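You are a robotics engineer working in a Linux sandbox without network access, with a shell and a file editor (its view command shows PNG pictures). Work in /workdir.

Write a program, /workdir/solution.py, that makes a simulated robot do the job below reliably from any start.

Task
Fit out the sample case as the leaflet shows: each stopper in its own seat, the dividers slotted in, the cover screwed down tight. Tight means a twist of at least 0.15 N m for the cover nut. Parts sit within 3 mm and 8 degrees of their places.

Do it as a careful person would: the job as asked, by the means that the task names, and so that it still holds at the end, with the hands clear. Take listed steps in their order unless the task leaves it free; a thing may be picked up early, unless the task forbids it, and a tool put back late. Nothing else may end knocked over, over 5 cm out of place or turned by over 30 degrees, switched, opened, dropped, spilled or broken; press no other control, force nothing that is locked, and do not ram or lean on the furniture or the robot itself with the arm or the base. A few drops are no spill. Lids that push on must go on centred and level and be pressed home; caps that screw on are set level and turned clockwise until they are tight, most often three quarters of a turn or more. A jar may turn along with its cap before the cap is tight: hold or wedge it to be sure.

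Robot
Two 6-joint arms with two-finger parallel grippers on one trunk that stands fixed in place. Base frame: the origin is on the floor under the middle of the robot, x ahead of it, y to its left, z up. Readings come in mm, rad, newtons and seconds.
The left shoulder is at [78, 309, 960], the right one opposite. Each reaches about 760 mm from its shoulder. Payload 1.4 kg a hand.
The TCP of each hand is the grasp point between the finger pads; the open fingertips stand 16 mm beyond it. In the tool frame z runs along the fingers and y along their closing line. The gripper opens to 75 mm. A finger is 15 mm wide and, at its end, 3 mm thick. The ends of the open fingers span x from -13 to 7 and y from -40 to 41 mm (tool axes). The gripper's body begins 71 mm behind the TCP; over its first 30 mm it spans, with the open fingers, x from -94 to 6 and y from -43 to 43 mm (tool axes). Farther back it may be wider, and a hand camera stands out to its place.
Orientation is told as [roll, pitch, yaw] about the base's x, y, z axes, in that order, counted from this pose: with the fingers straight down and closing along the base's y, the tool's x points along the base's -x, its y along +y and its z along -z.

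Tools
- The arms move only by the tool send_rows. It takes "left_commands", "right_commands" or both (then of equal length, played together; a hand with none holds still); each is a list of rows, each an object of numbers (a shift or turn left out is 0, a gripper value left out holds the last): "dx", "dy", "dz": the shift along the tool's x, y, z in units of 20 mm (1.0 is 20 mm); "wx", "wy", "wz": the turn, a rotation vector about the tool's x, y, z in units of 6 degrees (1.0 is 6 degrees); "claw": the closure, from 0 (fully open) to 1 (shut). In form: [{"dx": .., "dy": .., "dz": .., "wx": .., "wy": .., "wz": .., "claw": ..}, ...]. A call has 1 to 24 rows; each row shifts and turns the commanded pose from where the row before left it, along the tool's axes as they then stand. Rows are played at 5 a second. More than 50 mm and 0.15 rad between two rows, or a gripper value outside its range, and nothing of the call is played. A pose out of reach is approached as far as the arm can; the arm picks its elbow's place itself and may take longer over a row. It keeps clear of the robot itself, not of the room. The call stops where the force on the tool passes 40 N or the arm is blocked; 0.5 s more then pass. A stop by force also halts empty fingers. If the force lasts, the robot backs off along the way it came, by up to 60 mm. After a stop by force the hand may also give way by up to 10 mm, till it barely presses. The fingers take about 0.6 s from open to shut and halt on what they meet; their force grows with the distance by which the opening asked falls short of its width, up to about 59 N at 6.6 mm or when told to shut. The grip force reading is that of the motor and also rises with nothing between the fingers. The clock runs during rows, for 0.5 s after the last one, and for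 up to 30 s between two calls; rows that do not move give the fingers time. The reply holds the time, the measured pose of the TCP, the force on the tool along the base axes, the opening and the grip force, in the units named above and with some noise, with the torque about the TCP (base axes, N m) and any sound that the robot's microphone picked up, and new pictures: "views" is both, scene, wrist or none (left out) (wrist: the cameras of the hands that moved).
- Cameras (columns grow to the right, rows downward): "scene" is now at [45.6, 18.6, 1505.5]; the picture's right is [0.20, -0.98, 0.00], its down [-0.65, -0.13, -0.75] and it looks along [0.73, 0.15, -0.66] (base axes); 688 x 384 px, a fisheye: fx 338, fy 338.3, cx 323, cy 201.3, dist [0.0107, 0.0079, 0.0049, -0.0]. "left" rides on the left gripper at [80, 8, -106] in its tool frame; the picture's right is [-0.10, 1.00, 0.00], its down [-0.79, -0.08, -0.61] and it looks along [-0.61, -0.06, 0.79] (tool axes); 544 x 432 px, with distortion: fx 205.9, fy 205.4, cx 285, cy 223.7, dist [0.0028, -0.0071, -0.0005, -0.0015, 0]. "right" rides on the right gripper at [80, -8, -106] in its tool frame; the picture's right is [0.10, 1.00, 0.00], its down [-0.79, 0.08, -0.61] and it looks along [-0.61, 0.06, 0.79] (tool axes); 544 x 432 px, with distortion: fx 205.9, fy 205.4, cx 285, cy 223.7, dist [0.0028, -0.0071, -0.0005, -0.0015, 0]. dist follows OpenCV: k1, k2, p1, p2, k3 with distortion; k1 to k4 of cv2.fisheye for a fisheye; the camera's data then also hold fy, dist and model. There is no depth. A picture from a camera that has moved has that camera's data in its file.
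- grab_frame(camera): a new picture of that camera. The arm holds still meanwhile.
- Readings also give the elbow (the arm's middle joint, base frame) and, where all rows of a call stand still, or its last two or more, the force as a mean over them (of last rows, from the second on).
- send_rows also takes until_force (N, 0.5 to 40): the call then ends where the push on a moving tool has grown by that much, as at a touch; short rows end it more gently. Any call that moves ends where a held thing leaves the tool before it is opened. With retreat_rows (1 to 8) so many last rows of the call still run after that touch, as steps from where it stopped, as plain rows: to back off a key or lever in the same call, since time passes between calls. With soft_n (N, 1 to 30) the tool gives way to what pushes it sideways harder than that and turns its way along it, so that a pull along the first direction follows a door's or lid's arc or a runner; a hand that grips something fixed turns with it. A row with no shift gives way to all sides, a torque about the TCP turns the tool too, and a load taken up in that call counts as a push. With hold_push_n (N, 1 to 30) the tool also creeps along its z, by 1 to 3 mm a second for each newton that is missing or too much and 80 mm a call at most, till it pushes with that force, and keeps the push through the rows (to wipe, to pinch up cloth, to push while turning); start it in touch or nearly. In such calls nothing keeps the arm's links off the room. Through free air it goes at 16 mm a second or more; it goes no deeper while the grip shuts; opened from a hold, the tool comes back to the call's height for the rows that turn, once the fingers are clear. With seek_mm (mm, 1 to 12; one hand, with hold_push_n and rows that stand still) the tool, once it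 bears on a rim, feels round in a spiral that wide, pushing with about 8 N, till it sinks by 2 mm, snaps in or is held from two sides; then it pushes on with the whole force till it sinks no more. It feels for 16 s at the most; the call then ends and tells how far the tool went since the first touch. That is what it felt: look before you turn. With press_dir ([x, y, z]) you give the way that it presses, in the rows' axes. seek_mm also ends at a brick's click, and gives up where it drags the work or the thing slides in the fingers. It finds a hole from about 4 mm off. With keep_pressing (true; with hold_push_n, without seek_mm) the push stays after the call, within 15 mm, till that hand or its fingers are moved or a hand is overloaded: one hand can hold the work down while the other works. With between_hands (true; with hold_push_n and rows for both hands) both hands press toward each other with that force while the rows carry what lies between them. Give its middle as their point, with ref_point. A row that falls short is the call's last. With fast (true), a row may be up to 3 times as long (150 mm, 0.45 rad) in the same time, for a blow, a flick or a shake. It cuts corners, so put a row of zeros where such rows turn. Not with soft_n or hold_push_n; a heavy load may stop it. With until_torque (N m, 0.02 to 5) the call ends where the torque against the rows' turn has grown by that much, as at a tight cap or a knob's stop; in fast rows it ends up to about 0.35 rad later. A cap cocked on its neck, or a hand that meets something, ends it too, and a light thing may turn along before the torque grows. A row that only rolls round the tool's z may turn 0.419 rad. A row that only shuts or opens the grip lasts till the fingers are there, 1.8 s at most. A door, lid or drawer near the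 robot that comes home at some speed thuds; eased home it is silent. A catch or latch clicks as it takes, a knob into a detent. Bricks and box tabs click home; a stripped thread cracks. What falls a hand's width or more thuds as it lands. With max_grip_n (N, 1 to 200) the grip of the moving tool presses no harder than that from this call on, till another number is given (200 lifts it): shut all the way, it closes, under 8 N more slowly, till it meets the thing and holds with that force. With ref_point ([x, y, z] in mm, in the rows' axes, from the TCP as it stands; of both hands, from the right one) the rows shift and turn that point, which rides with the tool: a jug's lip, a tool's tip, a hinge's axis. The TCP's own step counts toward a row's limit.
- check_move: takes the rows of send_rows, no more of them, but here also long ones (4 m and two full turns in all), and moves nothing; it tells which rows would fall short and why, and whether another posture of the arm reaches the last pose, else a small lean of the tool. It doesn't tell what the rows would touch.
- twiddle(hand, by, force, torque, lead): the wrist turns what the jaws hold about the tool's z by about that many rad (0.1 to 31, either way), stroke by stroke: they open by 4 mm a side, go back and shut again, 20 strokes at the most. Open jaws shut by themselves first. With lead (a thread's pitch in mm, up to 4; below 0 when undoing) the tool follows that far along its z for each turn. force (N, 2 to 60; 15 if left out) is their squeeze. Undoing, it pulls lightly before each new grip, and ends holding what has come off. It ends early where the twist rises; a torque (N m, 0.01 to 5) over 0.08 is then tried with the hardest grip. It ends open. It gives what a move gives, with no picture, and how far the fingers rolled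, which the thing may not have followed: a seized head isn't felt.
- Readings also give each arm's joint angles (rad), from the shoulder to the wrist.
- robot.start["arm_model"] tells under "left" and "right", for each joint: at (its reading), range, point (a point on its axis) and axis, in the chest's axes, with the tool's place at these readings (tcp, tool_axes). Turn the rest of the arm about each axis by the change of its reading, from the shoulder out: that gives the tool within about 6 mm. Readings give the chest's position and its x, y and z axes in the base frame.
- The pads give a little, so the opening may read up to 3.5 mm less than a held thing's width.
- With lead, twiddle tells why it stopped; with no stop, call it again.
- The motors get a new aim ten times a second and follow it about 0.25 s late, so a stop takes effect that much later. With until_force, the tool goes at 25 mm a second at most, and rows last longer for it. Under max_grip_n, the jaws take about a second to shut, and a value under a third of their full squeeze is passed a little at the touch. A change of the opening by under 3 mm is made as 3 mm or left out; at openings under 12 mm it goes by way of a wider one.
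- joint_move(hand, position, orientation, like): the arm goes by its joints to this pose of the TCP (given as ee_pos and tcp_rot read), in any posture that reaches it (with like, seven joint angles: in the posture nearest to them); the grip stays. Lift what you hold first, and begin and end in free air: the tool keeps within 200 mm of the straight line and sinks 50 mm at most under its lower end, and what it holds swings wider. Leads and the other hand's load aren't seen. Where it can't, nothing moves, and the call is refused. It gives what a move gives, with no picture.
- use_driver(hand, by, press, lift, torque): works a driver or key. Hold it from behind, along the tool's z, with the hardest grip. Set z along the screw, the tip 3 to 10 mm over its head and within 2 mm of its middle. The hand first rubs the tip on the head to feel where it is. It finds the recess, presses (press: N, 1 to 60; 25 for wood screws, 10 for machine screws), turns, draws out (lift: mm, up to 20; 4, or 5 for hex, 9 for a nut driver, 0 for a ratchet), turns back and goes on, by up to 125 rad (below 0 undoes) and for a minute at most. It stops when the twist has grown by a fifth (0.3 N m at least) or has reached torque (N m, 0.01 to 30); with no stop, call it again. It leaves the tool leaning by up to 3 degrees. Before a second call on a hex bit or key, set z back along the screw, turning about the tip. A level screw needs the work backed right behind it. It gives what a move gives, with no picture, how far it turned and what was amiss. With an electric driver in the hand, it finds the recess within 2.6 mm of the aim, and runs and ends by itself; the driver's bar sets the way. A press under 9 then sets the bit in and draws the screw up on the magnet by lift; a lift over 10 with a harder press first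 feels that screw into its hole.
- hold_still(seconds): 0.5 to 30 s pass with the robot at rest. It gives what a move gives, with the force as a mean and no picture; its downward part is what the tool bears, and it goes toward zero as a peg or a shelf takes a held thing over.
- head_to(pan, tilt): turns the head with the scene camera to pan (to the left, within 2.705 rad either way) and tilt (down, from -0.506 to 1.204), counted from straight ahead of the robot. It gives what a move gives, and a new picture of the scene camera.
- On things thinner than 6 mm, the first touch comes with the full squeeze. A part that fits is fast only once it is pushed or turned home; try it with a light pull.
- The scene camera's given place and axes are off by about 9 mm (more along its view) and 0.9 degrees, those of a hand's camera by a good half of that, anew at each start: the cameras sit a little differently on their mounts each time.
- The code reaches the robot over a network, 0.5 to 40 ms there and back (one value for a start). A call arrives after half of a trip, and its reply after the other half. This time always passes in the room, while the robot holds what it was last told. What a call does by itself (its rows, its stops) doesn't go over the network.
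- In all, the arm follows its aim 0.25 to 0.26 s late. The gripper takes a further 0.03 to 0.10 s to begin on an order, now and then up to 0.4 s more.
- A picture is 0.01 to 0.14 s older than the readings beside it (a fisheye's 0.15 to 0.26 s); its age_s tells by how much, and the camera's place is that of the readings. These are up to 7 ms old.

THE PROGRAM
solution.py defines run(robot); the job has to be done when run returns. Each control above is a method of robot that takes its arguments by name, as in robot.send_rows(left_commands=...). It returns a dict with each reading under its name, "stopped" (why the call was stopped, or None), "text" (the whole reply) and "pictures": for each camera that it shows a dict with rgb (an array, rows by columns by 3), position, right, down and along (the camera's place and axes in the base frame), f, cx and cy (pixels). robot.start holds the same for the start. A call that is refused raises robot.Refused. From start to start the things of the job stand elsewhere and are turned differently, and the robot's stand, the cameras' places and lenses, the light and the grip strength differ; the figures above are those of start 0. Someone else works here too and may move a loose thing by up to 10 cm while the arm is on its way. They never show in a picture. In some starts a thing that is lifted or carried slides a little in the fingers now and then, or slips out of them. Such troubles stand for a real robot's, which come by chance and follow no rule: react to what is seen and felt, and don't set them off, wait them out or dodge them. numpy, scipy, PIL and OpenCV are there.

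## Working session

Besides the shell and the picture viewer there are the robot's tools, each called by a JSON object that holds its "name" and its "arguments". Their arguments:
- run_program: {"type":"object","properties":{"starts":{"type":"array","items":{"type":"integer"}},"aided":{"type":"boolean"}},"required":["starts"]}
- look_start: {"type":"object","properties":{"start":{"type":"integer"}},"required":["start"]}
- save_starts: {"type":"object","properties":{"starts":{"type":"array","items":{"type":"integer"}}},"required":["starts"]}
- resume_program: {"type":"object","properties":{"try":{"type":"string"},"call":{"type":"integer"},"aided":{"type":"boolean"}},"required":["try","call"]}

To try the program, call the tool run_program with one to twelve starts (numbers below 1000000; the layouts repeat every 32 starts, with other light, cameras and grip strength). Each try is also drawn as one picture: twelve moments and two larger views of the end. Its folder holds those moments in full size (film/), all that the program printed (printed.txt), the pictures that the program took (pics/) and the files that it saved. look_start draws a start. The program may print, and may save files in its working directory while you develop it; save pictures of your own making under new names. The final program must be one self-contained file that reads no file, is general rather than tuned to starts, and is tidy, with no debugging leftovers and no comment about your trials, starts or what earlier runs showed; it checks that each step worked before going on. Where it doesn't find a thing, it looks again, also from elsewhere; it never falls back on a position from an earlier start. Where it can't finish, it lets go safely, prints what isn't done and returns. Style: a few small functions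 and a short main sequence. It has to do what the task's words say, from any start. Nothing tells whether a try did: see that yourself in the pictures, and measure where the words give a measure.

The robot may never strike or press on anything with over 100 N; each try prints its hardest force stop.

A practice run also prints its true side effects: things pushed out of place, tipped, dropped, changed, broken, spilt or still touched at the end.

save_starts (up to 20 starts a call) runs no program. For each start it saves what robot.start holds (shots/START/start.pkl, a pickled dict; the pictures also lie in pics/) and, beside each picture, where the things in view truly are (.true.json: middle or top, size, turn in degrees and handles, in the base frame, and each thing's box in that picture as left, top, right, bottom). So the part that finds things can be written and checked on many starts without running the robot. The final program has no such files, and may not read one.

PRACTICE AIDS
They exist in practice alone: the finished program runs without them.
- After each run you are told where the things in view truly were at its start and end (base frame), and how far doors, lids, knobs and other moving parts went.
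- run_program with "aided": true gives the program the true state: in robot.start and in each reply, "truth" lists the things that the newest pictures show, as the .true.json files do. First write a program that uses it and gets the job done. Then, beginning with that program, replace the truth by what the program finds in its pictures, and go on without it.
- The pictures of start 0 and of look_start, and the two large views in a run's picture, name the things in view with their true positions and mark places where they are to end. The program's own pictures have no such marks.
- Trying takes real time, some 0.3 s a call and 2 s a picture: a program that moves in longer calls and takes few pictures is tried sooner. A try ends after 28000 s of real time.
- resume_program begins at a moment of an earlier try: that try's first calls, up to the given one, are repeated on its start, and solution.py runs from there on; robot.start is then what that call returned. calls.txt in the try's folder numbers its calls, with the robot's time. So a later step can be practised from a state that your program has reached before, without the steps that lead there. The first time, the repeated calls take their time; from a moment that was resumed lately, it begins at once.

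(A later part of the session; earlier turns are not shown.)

```bash
cd /workdir; wc -l src/*; grep -n "^def \|^class " src/60_steps.py
```

```text
   118 src/10_arm.py
   366 src/20_vision.py
   153 src/30_models.py
   206 src/40_motion.py
   316 src/50_bench.py
   978 src/60_steps.py
  2137 total
8:def upright(thing):
12:def square_to_pads(arm, plate):
19:def pull_lightly(arm, thing):
30:def take(bench, arm, thing, hand, force, spare=14, width=None):
69:def let_go(arm, thing, base, spare=12):
75:def bare_table(bench, view, area):
80:def bare_places(bench, arm, aside=0):
94:def spare_places(bench, arm, thing):
106:def askew(thing, pose):
111:def unrest(thing, pose):
116:def rest_pose(bench, arm, thing, places):
130:def toppling_pose(arm, plate, place):
137:def lowest_way(bench, arm, thing, goal):
148:def set_down(bench, arm, thing, places):
162:def carry(bench, arm, thing, *poses, **options):
167:def bring(bench, arm, thing, pose, clear=CLEAR):
175:def heights(thing, marks):
180:def aim(bench, arm, thing, goal, marks, within, helper=None):
199:def enter(bench, arm, thing, seat, marks, depth, within, rest=0.0, helper=None):
213:def press_on(bench, arm, thing, hand, force):
233:def tipped(toe, height, ahead, tip, aside=0.0):
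241:def odd_grips(thing):
251:def odd_grip(bench, thing, urge):
265:def rake_free(bench, thing):
286:def take_small(bench, thing, plan, force, spare):
306:def nut_arm(bench, nut):
310:def nut_grip(bench, nut, most=44):
319:def park_nut(bench, nut):
326:def shove_case(bench, goal, way, hooks, opening):
355:def draw_case(bench):
366:def return_case(bench):
376:def stopper_grip(bench, stopper):
390:def edge_into_ring(bench, arm, stopper, seat):
409:def seat_stopper(bench, stopper):
425:def off_seat(bench, stopper):
429:def in_seat(bench, stopper, within):
434:def inspect(bench, arm, stopper):
450:def put_stopper(bench, stopper, within=2.1):
466:def check_stopper(bench, stopper):
474:def face(arm, plate):
480:def heel_grip(plate, lean, slant=0):
484:def square_grip(bench, arm, plate, rack_pose=None):
496:def astride(bench, arm, plate, grip, opening):
507:def swing(plate, yaw):
513:def plan_hook(bench, arm, plate):
532:def draw_long_rack(bench, arm):
556:def turn_back(bench, rack):
588:def slide_rack(arm, rack, goal):
598:def turn_rack(bench, arm, plate, goal):
621:def handy_place(bench, arm, rack, plates):
634:def unrack(bench, plate):
660:def loose_grips(plate):
673:def hand_over(bench, giver, plate):
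691:def recover(bench, plate):
716:def slot_in(bench, arm, plate, seat, helper):
754:def press_home(bench, arm, plate):
759:def put_divider(bench, plate):
785:def put_cover(bench, cover):
814:def azimuth(arm, nut):
819:def set_nut_on(bench, arm, nut, stud):
834:def twist_nut(arm, nut, degrees, step, torque):
850:def grip_nut(bench, arm, nut, side, force):
870:def tighten(bench, arm, nut, friction):
879:def screw_nut(bench, nut):
909:def free_hands(bench, for_good=False):
927:def insist(bench, step, *things):
945:def leave_safely(bench):
952:def plan(bench):
969:def run(robot):
```

```bash
cd /workdir; cat src/10_arm.py
```

```text
from contextlib import suppress
from functools import cache, partial
from itertools import accumulate, product, takewhile

import cv2
import numpy as np
from scipy.ndimage import gaussian_filter1d
from scipy.optimize import least_squares
from scipy.spatial import ConvexHull
from scipy.spatial.transform import Rotation

TABLE = 740.0
DOWN = np.diag([-1.0, 1.0, -1.0])
UP = np.array([0.0, 0, 1])


class Trouble(Exception):
    """A step that could not be done."""


def frame(p=(0, 0, 0), R=np.eye(3)):
    T = np.eye(4)
    T[:3, :3], T[:3, 3] = R, p
    return T


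def turn(v):
    return cv2.Rodrigues(np.asarray(v, float))[0]


def angle(R):
    return Rotation.from_matrix(R[:3, :3]).as_rotvec()


def flat(x, y, z, yaw=0.0):
    return frame((x, y, z), turn((0, 0, np.radians(yaw))))


def turns(yaws):
    return [flat(0, 0, 0, yaw) for yaw in yaws]


def heading(v):
    return np.degrees(np.arctan2(v[1], v[0]))


def put(T, points):
    return np.asarray(points, float) @ T[:3, :3].T + T[:3, 3]


def moved(T, shift):
    return frame(T[:3, 3] + shift, T[:3, :3])


def tool(p, azimuth, lean, roll=0.0):
    """The hand at p, its fingers leaning from straight down toward the azimuth."""
    R = turn((0, 0, np.radians(azimuth))) @ turn((0, -np.radians(lean), 0)) @ DOWN
    return frame(p, R @ turn((0, 0, -np.radians(roll))))


def tips_at(p, azimuth, lean):
    """The hand with the lower edge of its fingertips level with p, and their middle over it."""
    return tool(p + 5.5 * abs(np.sin(np.radians(lean))) * UP, azimuth, lean) @ frame((0, 0, -16))


def between(A, B, s):
    return frame(A[:3, 3] + s * (B[:3, 3] - A[:3, 3]), A[:3, :3] @ turn(s * angle(A[:3, :3].T @ B[:3, :3])))


inv = np.linalg.inv
norm = np.linalg.norm


# ---------------------------------------------------------------- the arms' geometry

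UPPER, FORE, CROOK, WRIST, TOOL = 264.0, np.hypot(60, 245), np.arctan2(60, 245), 74.0, np.array([44, 0, 166.2])
LOW, HIGH = np.array([-2.5, -1.5, 0.45, -1.5, 0.07, -2.02]), np.array([2.5, 2.0, 3.0, 1.5, 3.07, 2.02])


class Linkage:
    """The geometry of one arm. The left one is the right one's mirror image."""

    def __init__(self, side):
        self.side, self.sign = side, 1 if side == "right" else -1
        self.base = np.array([60, -300 * self.sign, 960.0])

    def links(self, q):
        s = self.sign
        steps = [(self.base, (0, 0, s * q[0])), ((20, 0, 0), (0, q[1], 0)), ((0, 0, UPPER), (0, q[2], 0)),
                 ((-60, 0, 245), (0, q[3], 0)), ((0, 0, WRIST), (s * (q[4] - np.pi / 2), 0, 0)),
                 ((0, 0, 0), (0, 0, s * q[5])), (TOOL, (0, 0, 0))]
        return list(accumulate((frame(p, turn(v)) for p, v in steps), np.matmul))

    def fk(self, q):
        return self.links(q)[-1]

    def jacobian(self, q, point=None):
        *links, tcp = self.links(q)
        axes = [T[:3, k] * s for T, k, s in zip(links, (2, 1, 1, 1, 0, 2), (self.sign, 1, 1, 1, self.sign, self.sign))]
        arms = (tcp[:3, 3] if point is None else point) - np.array(links)[:, :3, 3]
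        return np.vstack([np.cross(axes, arms).T, np.transpose(axes)])

    def ik(self, T):
        """Joint angles for a pose; too far a pose gives an elbow angle below its limit."""
        x, y, z = T[:3, 3] - T[:3, :3] @ TOOL - self.base
        swing = np.arctan2(y, x)
        R = turn((0, 0, -swing)) @ T[:3, :3]
        pitch, wag, roll = np.arctan2(R[0, 2], R[2, 2]) % (2 * np.pi), -np.arcsin(R[1, 2]), np.arctan2(R[1, 0], R[1, 1])
        r, z = np.hypot(x, y) - 20 - WRIST * np.sin(pitch), z - WRIST * np.cos(pitch)
        bend = np.arccos(np.clip((r * r + z * z - UPPER ** 2 - FORE ** 2) / (2 * UPPER * FORE), -1, 1))
        lift = np.arctan2(r, z) - np.arctan2(FORE * np.sin(bend), UPPER + FORE * np.cos(bend))
        elbow = bend + CROOK
        return np.array([self.sign * swing, lift, elbow, pitch - lift - elbow, self.sign * wag + np.pi / 2, self.sign * roll])

    @staticmethod
    def slack(q):
        """How far the joints stay from their limits, in rad."""
        return min((q - LOW).min(), (HIGH - q).min())
```

```bash
cd /workdir; sed -n 1,330p src/60_steps.py
```

```text
# ---------------------------------------------------------------- taking, carrying and setting down

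TIPS = np.array([[0, -12, 12.0], [0, 12, 12]])


def upright(thing):
    return flat(*thing.place, thing.yaw)


def square_to_pads(arm, plate):
    """The pads turn a divider until its faces, or else its edges, lie flat on them."""
    pivot, normal = frame(arm.pose[:3, 3]), plate.pose[:3, 0 if arm.opening < 20 else 2]
    about = np.cross(normal, arm.pose[:3, 1] * np.sign(arm.pose[:3, 1] @ normal))
    plate.at(pivot @ frame(R=turn(about / np.sinc(np.arcsin(norm(about)) / np.pi))) @ inv(pivot) @ plate.pose)


def pull_lightly(arm, thing):
    """Makes sure that a gripped part comes away by itself."""
    start, opening = arm.pose, arm.opening
    arm.glide(arm.above(start, 24), step=5)
    log(" pulled", arm.height(start, TIPS), arm.opening - opening)  # DEV
    if arm.height(start, TIPS) < 12 or arm.opening < opening - 4:
        arm.glide(start, step=5)
        let_go(arm, thing, None, opening - arm.opening)
        raise Trouble(f"the {thing.name} doesn't come away cleanly")


def take(bench, arm, thing, hand, force, spare=14, width=None):
    """Grips a thing, with the hand in that pose relative to where the thing is thought to be."""
    stand, width = lambda: thing.pose if thing.play is None else upright(thing), width or thing.width
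    goal = lambda grip=inv(stand()) @ hand: stand() @ grip
    within = 1.0 if thing in bench.small_things else 2.2
    if not bench.holder(thing):
        bench.other(arm).rest()
    arm.jaws(width + spare)
    for _ in range(4):
        arm.travel(arm.above(goal(), 35), max(CLEAR, goal()[2, 3] + 45))
        if bench.observe(arm, thing, 3) < 10:
            break
    arm.glide(arm.above(goal(), 25), arm.above(goal(), 8))
    for _ in range(3):
        if bench.observe(arm, thing) > 8 * within:
            raise Trouble(f"the {thing.name} is being moved")
        if arm.landing(goal(), TIPS, [1])[1] < 1.5 * within and abs(arm.height(goal(), TIPS)) < 0.6 + within:
            break
        arm.poise(goal(), TIPS, within, tilt=2)
    if arm.height(goal(), TIPS) > 4 + within:
        raise Trouble(f"the fingers don't get down to the {thing.name}")
    if thing in bench.dividers and not thing.base:
        arm.lower(goal(), TIPS, 4)
    arm.jaws(0, force)
    log(" shut", (inv(goal()) @ arm.pose)[:3, 3]) if norm((goal() - arm.pose)[:3, 3]) > 3 else None  # DEV
    arm.relax()
    log(" gripped", arm.opening, (inv(goal()) @ arm.pose)[:3, 3])  # DEV
    if not (2 if thing in bench.dividers else width - 4.5) < arm.opening < width + 2:
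        raise Trouble(f"the fingers didn't get the {thing.name}")
    if thing in bench.dividers:
        square_to_pads(arm, thing)
    thing.at(moved(thing.pose, -put(inv(arm.pose) @ thing.pose, thing.middle)[1] * arm.pose[:3, 1]))
    if thing not in bench.dividers:
        bench.align(arm.view(), arm, {thing: thing.doubt(1)}, sway=STEADY)
    if thing.on(arm.hand).astray and thing in bench.small_things:
        pull_lightly(arm, thing)
    thing.astray = False


def let_go(arm, thing, base, spare=12):
    arm.relax()
    arm.jaws(arm.opening + spare)
    thing.on(base)


def bare_table(bench, view, area):
    like, expected, _ = likeness(view, bench.things, area)
    return (like[..., 0] > 0.45) & (expected == 0)


def bare_places(bench, arm, aside=0):
    """Bare places where the arm reaches straight down, at least that far to its side of the table. The best comes first."""
    area = grid((450, -(310 + aside / 2) * arm.sign), (120, 310 - aside / 2), 4, TABLE)
    bare = np.pad(np.uint8(bare_table(bench, bench.scene(), area)), 1)
    room = 4 * cv2.distanceTransform(bare, cv2.DIST_L2, 5)[1:-1, 1:-1]
    beyond = 0.3 * np.maximum(norm(area - arm.base, axis=2) - 510, 0) + np.maximum(area[..., 1] + 105 - LEFTMOST, 0)
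    worth, places = np.minimum(room, 60) - beyond - 0.01 * np.abs(area[..., 1]), []
    log(" bare", room.ravel()[worth.argmax()], area.reshape(-1, 3)[worth.argmax()])  # DEV
    while not places or len(places) < 3 and worth.max() > 40:
        places.append(frame(area.reshape(-1, 3)[worth.argmax()]))
        worth[norm(area - places[-1][:3, 3], axis=2) < 70] = 0
    return places


def spare_places(bench, arm, thing):
    """Where a thing can wait. A nut that has strayed to the other arm is passed back by way of the cover."""
    if thing in bench.dividers:
        return [bench.case.pose @ flat(131, (thing.half - 151.5) * arm.sign, 0, 90 - 90 * arm.sign)]
    if thing in bench.nuts and bench.cover.base and arm is not nut_arm(bench, thing) and askew(thing, thing.pose) < 20:
        return [bench.case.pose @ flat(-15, 75 * arm.sign, WALL + SHEET)]
    if thing in bench.stoppers and arm is bench.right:
        vacant = [t.home for t in bench.stoppers if t is thing or t.round and thing.round and t.base is bench.case]
        return [bench.tray.pose @ moved(min(vacant, key=lambda T: T[1, 3]), (-25 * thing.round, 0, 0)), *bare_places(bench, arm)]
    return [thing.home] if thing is bench.cover else bare_places(bench, arm)


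def askew(thing, pose):
    """By how many degrees a thing in that pose is tipped out of its proper stance."""
    return np.degrees(abs(np.arcsin(np.clip(pose[2, :3] @ thing.axis, -1, 1)) - np.arcsin(thing.axis[2])))


def unrest(thing, pose):
    """What speaks against letting go of a thing in that pose: it should come to rest properly, or else on its side."""
    return np.interp(askew(thing, pose), (0, 45, 90, 135, 180), (0, 20, 12, 42, 36))


def rest_pose(bench, arm, thing, places):
    """The best pose, at one of the places, in which the hand can set down what it holds."""
    def worth(rank, T):
        total = bench.ease(arm, T @ inv(thing.local), arm.opening + 12, thing) - unrest(thing, T) - 3 * min(rank, 1)
        if 45 < askew(thing, T) < 135 and total > -50:      # it has to be taken once more, with the fingers leaning far back
            along = T[:3, :3] @ thing.axis
            again = tips_at(put(T, thing.middle) - 6 * UP, heading(along), -38)
            return total + along[0] + np.interp(bench.ease(arm, again, thing.width + 10, thing), (0, 6, 12), (-12, -3, 0))
        return total - 20 * (not thing.round) * abs(T[:3, 0] @ places[rank][:3, 1])

    ways = [thing.resting((tool(UP, side, lean) @ thing.local)[:3, :3]) for side in range(0, 360, 10) for lean in range(-40, 47, 3)]
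    return max(((rank, moved(T, place[:3, 3])) for rank, place in enumerate(places) for T in ways), key=lambda way: worth(*way))[1]


def toppling_pose(arm, plate, place):
    """The pose in which a divider is let go to lie flat; if it is held by its faces, it is to fall toward the robot."""
    lean, by_faces = np.degrees(np.arcsin(plate.local[2, 1] * -np.sign(plate.local[0, 1]))), arm.opening < 20
    R = turn((0, -0.25 * by_faces, 0)) @ (place @ tool(UP, 90, np.clip(lean, 0, 44)) @ plate.local)[:3, :3]
    return moved(plate.resting(R), place[:3, 3] + (16 * by_faces, 0, 0))


def lowest_way(bench, arm, thing, goal):
    """The least height at which the hand and what it holds pass well over everything."""
    points = np.vstack([hand_points(round(arm.opening)), put(thing.local, thing.corners)])
    for clear in np.arange(TABLE + 38, CLEAR, 8):
        ends = arm.raised(arm.pose, clear), arm.raised(goal, clear)
        swept = np.vstack([put(between(*ends, share), points) for share in np.linspace(0, 1, 40)])
        if min(t.gap(swept) for t in bench.things[1:] if t is not thing) > 15:
            return clear
    return CLEAR


def set_down(bench, arm, thing, places):
    pose = rest_pose(bench, arm, thing, places) if thing in bench.small_things else \
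        toppling_pose(arm, thing, places[0]) if thing in bench.dividers else places[0]
    goal, ground = pose @ inv(thing.local), put(pose, thing.corners)[:, 2].min()
    log(" down", goal[:3, 2], askew(thing, goal @ thing.local), lowest_way(bench, arm, thing, arm.lifted(goal, 12)) - TABLE)  # DEV
    arm.travel(arm.lifted(goal, 12), lowest_way(bench, arm, thing, arm.lifted(goal, 12)), step=20)
    arm.lower(goal, TIPS, 2)
    let_go(arm, thing, None, max(12, 36 - arm.opening))
    thing.at(moved(thing.pose, (ground - put(thing.pose, thing.corners)[:, 2].min()) * UP))
    if askew(thing, thing.pose) < 25:
        thing.at(flat(*thing.place[:2], ground, thing.yaw))
    arm.glide(arm.above(arm.pose, 25), step=5)


def carry(bench, arm, thing, *poses, **options):
    """Moves a held thing through poses in the case."""
    arm.glide(*(bench.case.pose @ T @ inv(thing.local) for T in poses), **options)


def bring(bench, arm, thing, pose, clear=CLEAR):
    """Brings a held thing to a pose over the case, and looks at the case from there."""
    for _ in range(3):
        arm.travel(bench.case.pose @ pose @ inv(thing.local), clear)
        if bench.observe(arm, bench.case, 3) < 15:
            return


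def heights(thing, marks):
    """How high above the case's floor the marks on a thing are."""
    return put(thing.pose, marks)[:, 2] - TABLE - FLOOR


def aim(bench, arm, thing, goal, marks, within, helper=None):
    """Poises a held thing over a pose in the case, so that lowering lands its marks there."""
    for first in (True, False, False, False):
        before, seen = thing.local, 0
        if thing is not bench.cover:
            seen = bench.observe_held(arm, thing, view := arm.view())
            bench.observe(arm, bench.case, 1, view)
        if helper and (first or not seen):
            seen += bench.observe_across(helper, thing)
        if not seen or norm((thing.local - before)[:3, 3]) > (25 if helper else 7):
            thing.astray = thing in bench.dividers
            raise Trouble(f"the {thing.name} has slid in the fingers")
        hand, points = bench.case.pose @ goal @ inv(thing.local), put(thing.local, marks)
        if arm.landing(hand, points, [1])[1] < within and 2 < arm.height(hand, points) < 9:
            break
        arm.poise(hand, points, 0.7 * within, 6)
    return hand, points


def enter(bench, arm, thing, seat, marks, depth, within, rest=0.0, helper=None):
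    """Lowers a held thing straight into its seat, down to the height where it is to be let go."""
    for shift in 2 * within * np.array([(0, 0), (0, 1), (0, -1), (1, 0), (-1, 0), (1, 1), (-1, -1), (1, -1), (-1, 1)]):
        carry(bench, arm, thing, moved(seat, (*shift, depth + 10)))
        height = arm.lower(*aim(bench, arm, thing, moved(seat, (*shift, depth)), marks, within, helper), 6)
        log(" entered", height)  # DEV
        if height < -1:
            carry(bench, arm, thing, moved(seat, (rest - 2) * UP), step=5)
            log(" seated", (inv(bench.case.pose @ seat) @ thing.pose)[:3, 3])  # DEV
            if thing.place[2] - TABLE - seat[2, 3] < rest + min(2.5, depth / 2):
                return
    raise Trouble(f"the {thing.name} doesn't go into its place")


def press_on(bench, arm, thing, hand, force):
    """Presses with shut fingers on a part in the case. Tells how high they stay above that hand pose."""
    goal = lambda grip=inv(bench.case.pose) @ hand: bench.case.pose @ grip
    bench.other(arm).rest()
    arm.travel(arm.above(goal(), 18), TABLE + 80)
    arm.jaws(0, 5)
    bench.observe(arm, bench.case)
    if thing.match < 0.25:
        thing.on(None)
        raise Trouble(f"the {thing.name} isn't in its place")
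    arm.poise(goal(), TIPS, 1.2, 8, tilt=3)
    arm.lower(goal(), TIPS, 2)
    arm.press(force, goal()[:3, 3])
    height = arm.height(goal(), TIPS)
    log(" pressed", height, thing.match)  # DEV
    arm.relax()
    arm.glide(arm.above(goal(), 25), step=5)
    return height


def tipped(toe, height, ahead, tip, aside=0.0):
    """A shift up and toward the toe, with a tip about the toe that raises the heel, and a swing of the heel (mm)."""
    way, length = toe / norm(toe), 2 * norm(toe)
    return frame(toe + height * UP + ahead * way, turn((tip * np.cross(UP, way) + aside * UP) / length)) @ frame(-toe)


# ---------------------------------------------------------------- stoppers and nuts that lie awkwardly

def odd_grips(thing):
    """Hand poses for a small thing however it lies, across it or by its ends, each with the width that it meets."""
    along, lowest = thing.pose[:3, :3] @ thing.axis, put(thing.pose, thing.corners)[:, 2].min()
    ways = [(thing.bodies[-1].middle, side, thing.width) for side in range(0, 360, 20 if abs(along[2]) > 0.98 else 180)]
    ways += [(thing.middle, side, np.ptp(thing.corners @ thing.axis)) for side in (90, -90) if abs(along[2]) < 0.3]
    for (point, side, width), lean, deep in product(ways, range(-38, 43, 5), (6, 3.5)):
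        point, slant = np.maximum(put(thing.pose, point), (-np.inf, -np.inf, lowest + 7.5)), np.radians(abs(lean))
        yield tool(point, heading(along) + side, lean) @ frame((0, 0, (deep - 5.5 * np.sin(slant)) / np.cos(slant) - 16)), width, deep


def odd_grip(bench, thing, urge):
    """The arm, hand pose and width by which a small thing can best be set straight, or None.
    The greater the urge, the more an awkward grip that does so is preferred to an easy one that only moves it."""
    def worth(arm, hand, width, deep):
        ends = (tool(UP, 0, lean) @ inv(hand) @ thing.pose for lean in range(-22, 45, 6))
        merit = 1.2 * deep + (width == thing.width) + 2 * (thing in bench.nuts and arm is nut_arm(bench, thing))
        merit -= 6 * sum(hand[:3, 2] @ failed[:3, 2] > 0.9 for failed in thing.failed_grips)
        return bench.ease(arm, hand, width + 10, thing) + merit - urge * min(unrest(thing, T) for T in ends)

    options = [(arm, *grip) for grip in odd_grips(thing) if bench.gap(grip[0], grip[1] + 10, thing) > -0.5
               for arm in bench.arms if arm.room(grip[0]) > 0.06]
    return options and max(options, key=lambda option: worth(*option))[:3]


def rake_free(bench, thing):
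    """Drags a part out of a tight spot, or nearer, with the fingertips on its top."""
    arm, points, long = bench.nearest(thing.place), put(thing.pose, thing.corners), thing in bench.dividers
    top = np.r_[thing.centre[:2], points[:, 2].max()]
    if long:
        face(arm, thing)
        top = put(thing.pose, (0, 22 - thing.half, 18.5 + 16 * thing.pose[2, 2])) + 2 * UP
    space = lambda shift: sum(min(t.gap(points + k * shift + BOX * UP) for t in bench.things[1:] if t is not thing) for k in (0.3, 0.6, 1))
    shift = max(((25 + 35 * long) * T[:3, 0] for T in turns(range(0, 360, 15))),
                key=lambda shift: min(space(shift), 30) - 0.2 * max(norm(top + shift - arm.base), 520))
    hand = bench.roomiest(arm, [arm.over(top, lean, roll, 16) for lean in (0, 20) for roll in range(-90, 91, 30)], 8, thing)
    log("rake", arm.side, top, shift)  # DEV
    bench.other(arm).rest()
    arm.jaws(8)
    arm.travel(arm.lifted(hand, 15))
    arm.poise(hand, TIPS, 2, 10, tilt=3)
    arm.lower(hand, TIPS, 4)
    arm.glide(moved(arm.pose, shift), step=4, push=1)
    thing.at(moved(thing.pose, shift))


def take_small(bench, thing, plan, force, spare):
    """Takes a stopper or a nut as planned. While there is no plan, it is set down afresh, or dragged to where that can be done."""
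    for urge in (1, 1.5, 2, 3, 3, 3):
        if askew(thing, thing.pose) < 20 and (way := plan(bench, thing)):
            return take(bench, way[0], thing, way[1], force, spare)
        if way := odd_grip(bench, thing, urge):
            log("straighten", way[0].side, way[1][:3, 2], way[2], askew(thing, thing.pose))  # DEV
            places = spare_places(bench, way[0], thing)
            thing.failed_grips.append(way[1])
            take(bench, way[0], thing, way[1], force, 10, way[2])
            thing.failed_grips.clear()
            set_down(bench, way[0], thing, places)
        else:
            rake_free(bench, thing)
        bench.look_again(thing)
    raise Trouble(f"the {thing.name} can't be set straight")


# ---------------------------------------------------------------- bringing the case within reach, and back

def nut_arm(bench, nut):
    return bench.arms[bench.nuts.index(nut) // 2]


def nut_grip(bench, nut, most=44):
    """The nut's arm and a hand pose for it that leans no more than it has to, or None."""
    arm = nut_arm(bench, nut)
    toward = heading(nut.place - arm.base) - nut.yaw
    hands = [nut.pose @ tips_at(3 * UP, toward + side, lean) for side in (0, 20, -20, 40, -40, 60, -60, 80, -80) for lean in range(0, most + 1, 4)]
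    hand = max(hands, key=lambda T: bench.ease(arm, T, 42, nut) - 20 * T[2, 2])
    return (arm, hand) if arm.room(hand) > 0.05 and bench.gap(hand, 42, nut) > 0.5 else None


def park_nut(bench, nut):
    """Sets a nut aside, at the side of the arm that is to screw it on."""
    places = bare_places(bench, nut_arm(bench, nut), 220)
    take_small(bench, nut, nut_grip, 15, 17)
    set_down(bench, nut_arm(bench, nut), nut, places[:1])


def shove_case(bench, goal, way, hooks, opening):
    """Slides the case ahead (way 1) or back (way -1) with both fingers, set on it in one of these hand poses."""
    case = bench.case
    behind = lambda hook, height: moved(hook, (-14 * way, 0, height))
    room = lambda hook, arm: min(0.25, *(arm.room(T @ behind(hook, 60)) for T in (case.pose, goal)))
```

```bash
cd /workdir; sed -n 780,978p src/60_steps.py; cat src/40_motion.py
```

```text
        press_home(bench, arm, plate)


# ---------------------------------------------------------------- the cover and its nuts

def put_cover(bench, cover):
    """The cover hides the case from the hand that holds it, so the other hand watches both."""
    arm, helper, case = bench.left, bench.right, bench.case
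    face(arm, cover)
    grips = [tips_at((0, 0, 7), 90, lean) for lean in range(10, 44, 3)]
    grip = max(grips, key=lambda G: min(0.4, *(arm.room(moved(T @ G, 40 * UP)) for T in (cover.pose, case.pose @ cover.seat))))
    log("cover", grip[:3, 2], arm.reply["t"])  # DEV
    take(bench, arm, cover, cover.pose @ grip, 45, 24)
    arm.travel(moved(case.pose @ cover.seat @ inv(cover.local), 36 * UP))
    bench.observe_held(arm, cover)
    helper.jaws(75)
    helper.travel(case.pose @ tool((0, -198, 135), 26, 12))
    enter(bench, arm, cover, cover.seat, [(x, y, 0) for x, y in STUDS], STUD_TOP - WALL, 1.3, helper=helper)
    helper.rest()
    arm.glide(bench.working_place @ inv(case.pose) @ arm.pose, step=4, push=2)
    case.at(upright(cover) @ inv(cover.seat) @ frame((TABLE + WALL - cover.place[2]) * UP))
    let_go(arm, cover, case)
    cover.bodies, cover.local = make_cover("haze").bodies, cover.seat
    arm.travel(arm.over(case.place + [-60, 60, 110], 15))
    view = arm.view()
    bench.align(view, arm, {case: case.doubt(3)}, [case, *bench.studs], good=FAIR)
    bench.align(view, arm, {cover: spread((1, 1, 3), 0.5)}, sway=STEADY, good=FAIR)
    log(" cover on", cover.match, cover.local[:3, 3], case.place, case.yaw)  # DEV
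    if norm((cover.local - cover.seat)[:3, 3]) > 6:
        raise Trouble("the cover doesn't lie on the case")
    cover.local = cover.seat
    case.bodies.append(block((-72, 72), (-152, 152), (FLOOR, WALL - 1), "haze", trust=0))       # closed, it counts as solid


def azimuth(arm, nut):
    """How far the upright hand is turned, counted from the line between the shoulder and the nut."""
    return (heading(-arm.pose[:3, 0]) - heading(nut.place - arm.base) + 180) % 360 - 180


def set_nut_on(bench, arm, nut, stud):
    take_small(bench, nut, partial(nut_grip, most=8), 15, 17)
    yaw = heading(stud.place - arm.base) - heading(-arm.pose[:3, 0]) + nut.yaw - bench.case.yaw
    seat = flat(*stud.local[:2, 3], STUD_TOP - 4, yaw)
    inland = arm.over(put(bench.case.pose, (105, -225 * arm.sign, 50)))     # from here a nut that falls stays on the table
    arm.travel(inland, lowest_way(bench, arm, nut, inland), step=20)
    bring(bench, arm, nut, moved(seat, 18 * UP), TABLE + 95)
    enter(bench, arm, nut, seat, [(0, 0, 0)], 4, 0.7)
    if not bench.observe_held(arm, nut) or askew(nut, nut.pose) > 12 or nut.place[2] > TABLE + STUD_TOP - 1.2:
        log(" cocked", nut.match, askew(nut, nut.pose), put(inv(stud.pose), nut.place))  # DEV
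        raise Trouble("the nut has given way in the fingers")
    log(" level", nut.match, askew(nut, nut.pose), put(inv(stud.pose), nut.place))  # DEV
    nut.on(stud, flat(0, 0, THREAD))


def twist_nut(arm, nut, degrees, step, torque):
    """Turns the gripped nut clockwise. Tells whether it went all the way without that much torque."""
    grip, start = inv(nut.pose) @ arm.pose, azimuth(arm, nut)
    path = [arm.solve(nut.pose @ T @ grip) for T in turns(np.linspace(0, -degrees, int(degrees / step) + 2)[1:])]
    try:
        arm.follow(np.array(path), push=2, until_torque=torque)
        return True
    except Trouble as why:
        if "torque" not in str(why):
            raise
        return False
    finally:
        nut.local[2, 3] = max(nut.local[2, 3] - PITCH * (start - azimuth(arm, nut)) / 360, SHEET)
        log(" t%.0f:%.2f" % (start - azimuth(arm, nut), arm.reply[arm.side + "_moment"][2]))  # DEV


def grip_nut(bench, arm, nut, side, force):
    """Opens, swings back over the nut, and grips it anew."""
    hand = lambda side, height: tips_at(nut.place + height * UP, heading(nut.place - arm.base) + side, 0)
    arm.relax()
    arm.jaws(48)
    if norm(arm.pose[:3, 3] - nut.place) > 50:
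        arm.travel(hand(0, 25))
    sides = np.linspace(azimuth(arm, nut), side, int(abs(side - azimuth(arm, nut)) / 7.9) + 2)
    arm.follow(np.array([arm.solve(hand(s, 12)) for s in sides] + [arm.solve(hand(side, height)) for height in (8, 4)]))
    if not bench.align(arm.view(), arm, {bench.case: on_table(2, 0)}, [nut], STEADY):
        if nut.local[2, 3] > THREAD - PITCH:        # the thread may not have caught it
            nut.on(None)
        raise Trouble("the nut isn't level on its stud")
    arm.poise(hand(side, 3.5), TIPS, 2.2, tilt=2)
    arm.jaws(0, force)
    arm.relax()
    if abs(arm.opening - nut.width + 1) > 3:
        raise Trouble("the fingers didn't get the nut")


def tighten(bench, arm, nut, friction):
    """Turns a snug nut on by small steps. Tells whether the twist has risen well above what is asked for."""
    grip_nut(bench, arm, nut, 50, 200)
    for degrees in (13, 3, 3, 3, 3, 3, 4, 4, 4, 4):
        if not twist_nut(arm, nut, degrees, 2, 0.3) or arm.reply[arm.side + "_moment"][2] - friction > TIGHT + 0.09:
            return True
    return arm.reply[arm.side + "_moment"][2] - friction > TIGHT + 0.03


def screw_nut(bench, nut):
    """Runs a nut down its stud with a light grip, stroke by stroke, and tightens it with a hard one."""
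    arm, stud = nut_arm(bench, nut), bench.studs[bench.nuts.index(nut)]
    *aside, height = put(inv(stud.pose), nut.centre) - nut.middle
    if nut.astray and norm(aside) < 3 and height > SHEET + 1.5 and abs(nut.pose[2, 2]) > 0.98:       # the thread holds it up
        nut.on(stud, flat(0, 0, min(height, THREAD))).astray = False
    bench.other(arm).rest()
    log("nut", arm.side, arm.reply["t"])  # DEV
    if nut.base is stud:
        grip_nut(bench, arm, nut, 102, 15)
    else:
        set_nut_on(bench, arm, nut, stud)
    frictions = []
    for _ in range(16):
        if twist_nut(arm, nut, azimuth(arm, nut) + 102, 7.9, 0.06):
            frictions.append(arm.reply[arm.side + "_moment"][2])
        elif tighten(bench, arm, nut, np.median([0.06, *frictions])):
            if nut.local[2, 3] > THREAD - 3 * PITCH:
                raise Trouble("the nut jams high on its stud")
            let_go(arm, nut, stud, 22)
            nut.local[2, 3] = SHEET
            return arm.glide(arm.above(arm.pose, 30))
        grip_nut(bench, arm, nut, 102, 15)
    if len(frictions) == 16:        # it spins freely, so it has slid past the thread
        nut.on(None)
    raise Trouble("the nut doesn't get tight")


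# ---------------------------------------------------------------- the job

def free_hands(bench, for_good=False):
    """Notes what has fallen out of the fingers, and sets down what they hold. A well held divider is kept."""
    for arm in sorted(bench.arms, key=lambda arm: bool(bench.held(arm))):
        arm.read(bench.robot.hold_still(seconds=0.5))
        thing = bench.held(arm)
        if thing and arm.opening < thing.width / 2:
            print(f"The {thing.name} has fallen out of the fingers.")
            thing.on(None).at(flat(*thing.place[:2], TABLE, thing.yaw))
        if not bench.held(arm):
            arm.jaws(arm.opening + 12)
        elif thing not in bench.dividers or thing.astray or for_good:
            places = spare_places(bench, arm, thing)
            bench.other(arm).rest()
            arm.rest(laden=True)
            bench.observe_held(arm, thing)
            set_down(bench, arm, thing, places)


def insist(bench, step, *things):
    """Does a step; after trouble it finds the things anew and starts the step again. Tells whether it got done."""
    for attempt in range(8):
        try:
            if attempt:
                free_hands(bench)
                if attempt == 4 and step is put_divider and not bench.holder(*things):
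                    things[0].on(None)
                if step is not Bench.survey:
                    bench.look_again(bench.case, *{t.base for t in things} & {bench.tray, *bench.racks}, *things)
            step(bench, *things)
            return True
        except (Trouble, bench.robot.Refused, ValueError, IndexError, cv2.error) as why:
            print(f"Trouble: {why}.")
            log("TROUBLE", why, max(arm.reply["t"] for arm in bench.arms)); trouble(bench)  # DEV
    return False


def leave_safely(bench):
    with suppress(Trouble, bench.robot.Refused):
        free_hands(bench, for_good=True)
        for arm in bench.arms:
            arm.rest()


def plan(bench):
    """The steps, each with its name and what it handles."""
    return [("the things found", Bench.survey),
            *(("a nut set aside", park_nut, nut) for nut in bench.nuts),
            ("the case drawn near", draw_case),
            *((f"the {stopper.name} seated", put_stopper, stopper) for stopper in bench.stoppers),
            *((f"the {stopper.name} checked", check_stopper, stopper) for stopper in bench.stoppers),
            ("the long divider slotted in", put_divider, bench.long_divider),
            ("the long rack turned back", turn_back, bench.long_rack),
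            *(("a short divider slotted in", put_divider, plate) for plate in bench.short_dividers[::-1]),
            ("the short rack turned back", turn_back, bench.short_rack),
            *((f"the {stopper.name} checked again", check_stopper, stopper) for stopper in bench.stoppers),
            ("the cover laid on", put_cover, bench.cover),
            *(("a nut screwed tight", screw_nut, nut) for nut in bench.nuts),
            ("the case pushed back", return_case)]


def run(robot):
    bench = Bench(robot)
    undone = plan(bench)
    for name, step, *things in plan(bench):
        if insist(bench, step, *things):
            undone.remove((name, step, *things))
        elif step not in (turn_back, screw_nut):
            break
    leave_safely(bench)
    print("Not done: " + "; ".join(name for name, *_ in undone) if undone else "The case is fitted out and its cover is screwed down.")


# ---------------------------------------------------------------- moving an arm with soft, sticky joints

LAG = np.array([4.5, 21, 14, 11, 9, 8]) / 1000      # how far a sliding joint trails its command
BIAS = np.array([0, -2, -2, -2, 0, 0]) / 1000       # the command that leaves a joint unloaded
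STICK = np.array([10, 27, 17, 13, 10, 12]) / 1000   # the short pulse that just makes a joint slip
STIFFNESS = np.array([80, 80, 80, 10, 10, 10]) * 1000.0
CLEAR = TABLE + 115                                 # the height at which a hand passes over everything
LEFTMOST = 590                                      # beyond this, shelving stands close beside the table
BULK = np.array([*product((-94, 9), (-68, 68), (-55, -240)), *product([102], (-27, 27), [-115]), *product([0], (-40, 40), [16])])


class Arm(Linkage):
    """The hand is truly at drift @ fk(q + offsets) @ tip, and its camera at hand @ eye."""

    def __init__(self, robot, side):
        super().__init__(side)
        self.robot, self.hand = robot, Thing("hand", [])
        self.offsets, self.tip, self.drift = np.zeros(6), np.eye(4), np.eye(4)
        self.stick, self.q, self.backlash = np.array([STICK, STICK]), np.zeros(6), np.zeros(6)
        self.read(robot.start)
        self.eye = inv(self.reading) @ View(robot.start["pictures"][side]).pose
        self.sync()

    pose = property(lambda self: self.hand.pose)

    def true(self, q):
        return self.drift @ self.fk(q + self.backlash + self.offsets) @ self.tip

    def solve(self, T):
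        return self.ik(inv(self.drift) @ T @ inv(self.tip)) - self.offsets - self.backlash

    def room(self, T):
        """How far a pose leaves the joints from their limits (rad), or the hand from the shelving (100 mm)."""
        return min(self.slack(self.solve(T)), (LEFTMOST - put(T, BULK)[:, 1].max()) / 100)

    def facing(self, p, lean, roll=0.0):
        return tool(p, heading(p - self.base), lean, self.sign * roll)

    def over(self, p, lean=0, roll=0.0, ahead=0.0):
        """The hand at p, or that far behind it, leaning outward by at least that much and by as much as it takes to reach."""
        poses = [self.facing(p, more, roll) @ frame((0, 0, -ahead)) for more in range(lean, 58, 2)]
        return next((T for T in poses if self.room(T) > 0.2), poses[-1])

    def lifted(self, T, mm):
        """The pose raised by the shoulder alone, which takes no more reach."""
        return self.true(self.solve(T) - [0, mm / norm(T[:2, 3] - self.base[:2]), 0, 0, 0, 0])

    def above(self, T, mm):
        """The pose raised straight up, if that is within reach."""
        return max(moved(T, mm * UP), self.lifted(T, mm), key=lambda P: min(self.room(P), 0.15))

    def read(self, reply):
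        R = Rotation.from_euler("xyz", reply[self.side + "_tcp_rot"]).as_matrix() @ DOWN
        self.reading, self.opening = frame(reply[self.side + "_ee_pos"], R), reply[self.side + "_grip_width"]
        before, self.q, self.reply = self.q, self.ik(self.reading), reply
        self.backlash[0] = np.clip(self.backlash[0] + before[0] - self.q[0], -0.0025, 0.0025)
        self.hand.at(self.true(self.q)).bodies = hand_bodies(round(self.opening, 1))

    def view(self):
        return View(self.robot.grab_frame(camera=self.side)["pictures"][self.side], self.pose @ self.eye)

    def sync(self):
        """Makes the commanded pose known, by commanding the present one outright."""
        self.aim = self.reading
        rpy = Rotation.from_matrix(self.aim[:3, :3] @ DOWN).as_euler("xyz")
        with suppress(self.robot.Refused):
            self.read(self.robot.joint_move(hand=self.side, position=self.aim[:3, 3].tolist(), orientation=rpy.tolist()))

    def send(self, rows, **options):
        for k in range(0, len(rows), 24):
            self.read(self.robot.send_rows(**{self.side + "_commands": rows[k:k + 24]}, **options))
            if self.reply["stopped"]:
                why = self.reply["stopped"]
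                log(" WHY", why[:110], self.reply[self.side + "_moment"][2])  # DEV
                self.sync()
                raise Trouble(f"the {self.side} arm was stopped: {why}")

    def play(self, commands, **options):
        """Plays joint commands, one a row."""
        rows = []
        for q in commands:
            start, goal = self.aim, self.fk(np.clip(q, LOW - 0.05, HIGH + 0.03))
            whole = inv(start) @ goal
            n = int(max(norm(whole[:3, 3]) / 48, norm(angle(whole)) / 0.14)) + 1
            for k in range(n):
                pose = between(start, goal, (k + 1) / n)
                step, self.aim = inv(self.aim) @ pose, pose
                values = np.r_[step[:3, 3] / 20, np.degrees(angle(step)) / 6].tolist()
                rows.append(dict(zip(("dx", "dy", "dz", "wx", "wy", "wz"), values)))
        self.send(rows, **options)

    def jaws(self, opening, force=200):
        self.send([{"claw": float(np.clip(1 - opening / 75, 0, 1))}], max_grip_n=force)

    def follow(self, path, push=0.0, **options):
        """Follows joint angles, commanding ahead by what friction holds back, and pushing down with that force."""
        way = np.clip(np.diff(np.vstack([self.q, path]), axis=0) / 0.004, -1, 1)
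        commands = list(path + BIAS + way * LAG - [self.jacobian(q)[2] * push / STIFFNESS for q in path])
        self.play(commands + commands[-1:], **options)

    def line(self, goals, step):
        path, start = [], self.pose
        for goal in goals:
            whole = inv(start) @ goal
            n = int(max(norm(whole[:3, 3]), 300 * norm(angle(whole))) / step) + 1
            path += [self.solve(between(start, goal, (k + 1) / n)) for k in range(n)]
            start = goal

    def glide(self, *goals, step=15.0, **options):
        path = self.line(goals, step)
        if min(map(self.slack, path)) < min(self.slack(self.q), 0) - 0.03:
            raise Trouble(f"the {self.side} arm can't reach {goals[-1][:3, 3].round()}")
        self.follow(path, **options)
        if norm((self.pose - goals[-1])[:3, 3]) > 50:
            raise Trouble(f"the {self.side} arm is held up")

    def raised(self, T, z):
        """The pose lifted to at least that height, and leant outward and drawn in if it takes that."""
        rise, outward = max(z - T[2, 3], 0), flat(0, 0, 0, heading(T[:3, 3] - self.base))
        poses = [frame(T[:3, 3] + rise * UP - 100 * lean * outward[:3, 0], turn(-lean * outward[:3, 1]) @ T[:3, :3])
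                 for lean in np.arange(0, 0.4, 0.02)]
        return next((P for P in poses if self.room(P) > 0.02), self.lifted(T, rise))

    def travel(self, goal, clear=CLEAR, step=35.0):
        """Goes up, across and down."""
        self.drift = np.eye(4)
        self.sync()
        start, end = self.raised(self.pose, clear), self.raised(goal, clear)
        ways = [(start, end)] + [[self.raised(self.true(q), clear) for q in np.linspace(self.solve(T), self.solve(end), 12)]
                                 for T in (start, self.lifted(self.pose, max(clear - self.pose[2, 3], 0) + 30))]
        across = max(ways, key=lambda way: min(0, *map(self.slack, self.line(way, step))))
        self.glide(*across, goal, step=step)

    def rest(self, laden=False):
        """Moves the hand out of the way. A laden one stays over the table and keeps its lean."""
        x, y, lean = (440, 450, np.degrees(np.arccos(min(-self.pose[2, 2], 0.97)))) if laden else (300, 480, 10)
        goal = self.facing(np.array([x, -y * self.sign, 950]), lean)
        if norm(goal[:3, 3] - self.pose[:3, 3]) > 40:
            self.travel(goal, CLEAR + 50 if laden else TABLE + 100)

    def landing(self, goal, marks, joints):
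        """Where the marks (points that ride with the hand) would land if only these joints moved:
        the joint angles, the sideways miss in mm and the tilt in degrees."""
        q = self.q.copy()
        for _ in range(4):
            T = self.true(q)
            J = np.array([self.jacobian(q + self.offsets, p) for p in put(T, marks)])
            miss, tilt = put(goal, marks) - put(T, marks), angle(goal @ inv(T))
            rows = np.vstack([*J[:, :2], *0.2 * J[:, 2:3], 30 * J[:, 2].mean(0), 15 * J[0, 3:]])
            wants = np.r_[miss[:, :2].ravel(), 0.2 * miss[:, 2], 30 * miss[:, 2].mean(), 15 * tilt]
            q[joints] += np.linalg.lstsq(rows[:, joints], wants)[0]
        return q, norm(miss[:, :2], axis=1).max(), np.degrees(norm(tilt))

    def nudge(self, change):
        """Moves joints a little by a short pulse, and learns how much of it their friction takes."""
        start, way, size = self.q, np.sign(change), np.abs(change)
        side = (way > 0).astype(int), range(6)
        pulse = start + BIAS + way * (self.stick[side] + size + np.minimum(size * [0.6, 0, 0.2, 0.6, 0.6, 0.6], 0.007))
        self.play([pulse, pulse, start + BIAS + change])
        short = way * np.clip(start + change - self.q, -0.006, 0.006)
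        self.stick[side] = np.clip(self.stick[side] + 0.5 * short, 0.4 * STICK, 2 * STICK)
        log("    nudge", change * 1000, (self.q - start) * 1000)  # DEV

    def height(self, goal, marks):
        return (put(self.pose, marks) - put(goal, marks))[:, 2].mean()

    def poise(self, goal, marks, within, above=0.0, tilt=1.2):
        """Sets the hand that far above the goal, such that lowering the shoulder alone lands the marks on it."""
        play = max(within, 1.2) + 0.25 * above
        levers = np.array([500, 500, 500, 240, 170, 44 + norm(marks, axis=1).max()])
        lowest = np.inf
        for count in range(16):
            _, miss, lean = self.landing(goal, marks, [1])
            lowest = min(lowest, self.height(goal, marks))
            log("   poise %.2f %.2f h %.1f" % (miss, lean, self.height(goal, marks)))  # DEV
            if miss < within and lean < 1.5 * tilt and abs(self.height(goal, marks) - above) < play:
                return True
            if count > 5 and lowest > above + play + 5:
                break
            q, miss, lean = self.landing(goal, marks, [1, 3, 4, 5])
            if miss > 0.6 * within or lean > tilt:
                q = self.solve(goal)
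            change = q - self.q - [0, above / norm(goal[:2, 3] - self.base[:2]), 0, 0, 0, 0]
            self.nudge(change * (np.abs(change) * levers > [0.7, 0.7 * play, 2, 0.4 * within, 0.3 * within, 0.3 * within]))
        self.stick = np.array([STICK, STICK])
        return False

    def lower(self, goal, marks, beyond=0.0):
        """Lowers the shoulder alone to that far beyond the goal. Tells how high above the goal the marks stay."""
        q, start = self.landing(moved(goal, -beyond * UP), marks, [1])[0], self.q
        steps = int(abs(q[1] - start[1]) / 0.008) + 1
        way = np.sign(q - start) * (LAG + STICK) / 2
        self.play([start + (q - start) * min(k / steps, 1) + way + BIAS for k in range(1, steps + 2)])
        return self.height(goal, marks)

    def press(self, force, point):
        """Bears down on what lies under the point."""
        load = self.jacobian(self.q + self.offsets, point)[2] * -force / STIFFNESS
        push = self.q + BIAS + [0, LAG[1], 0, 0, 0, 0]
        self.play([push + load * share for share in (0.3, 0.7, 1, 1)])

    def relax(self):
        self.play([self.q + BIAS])
```

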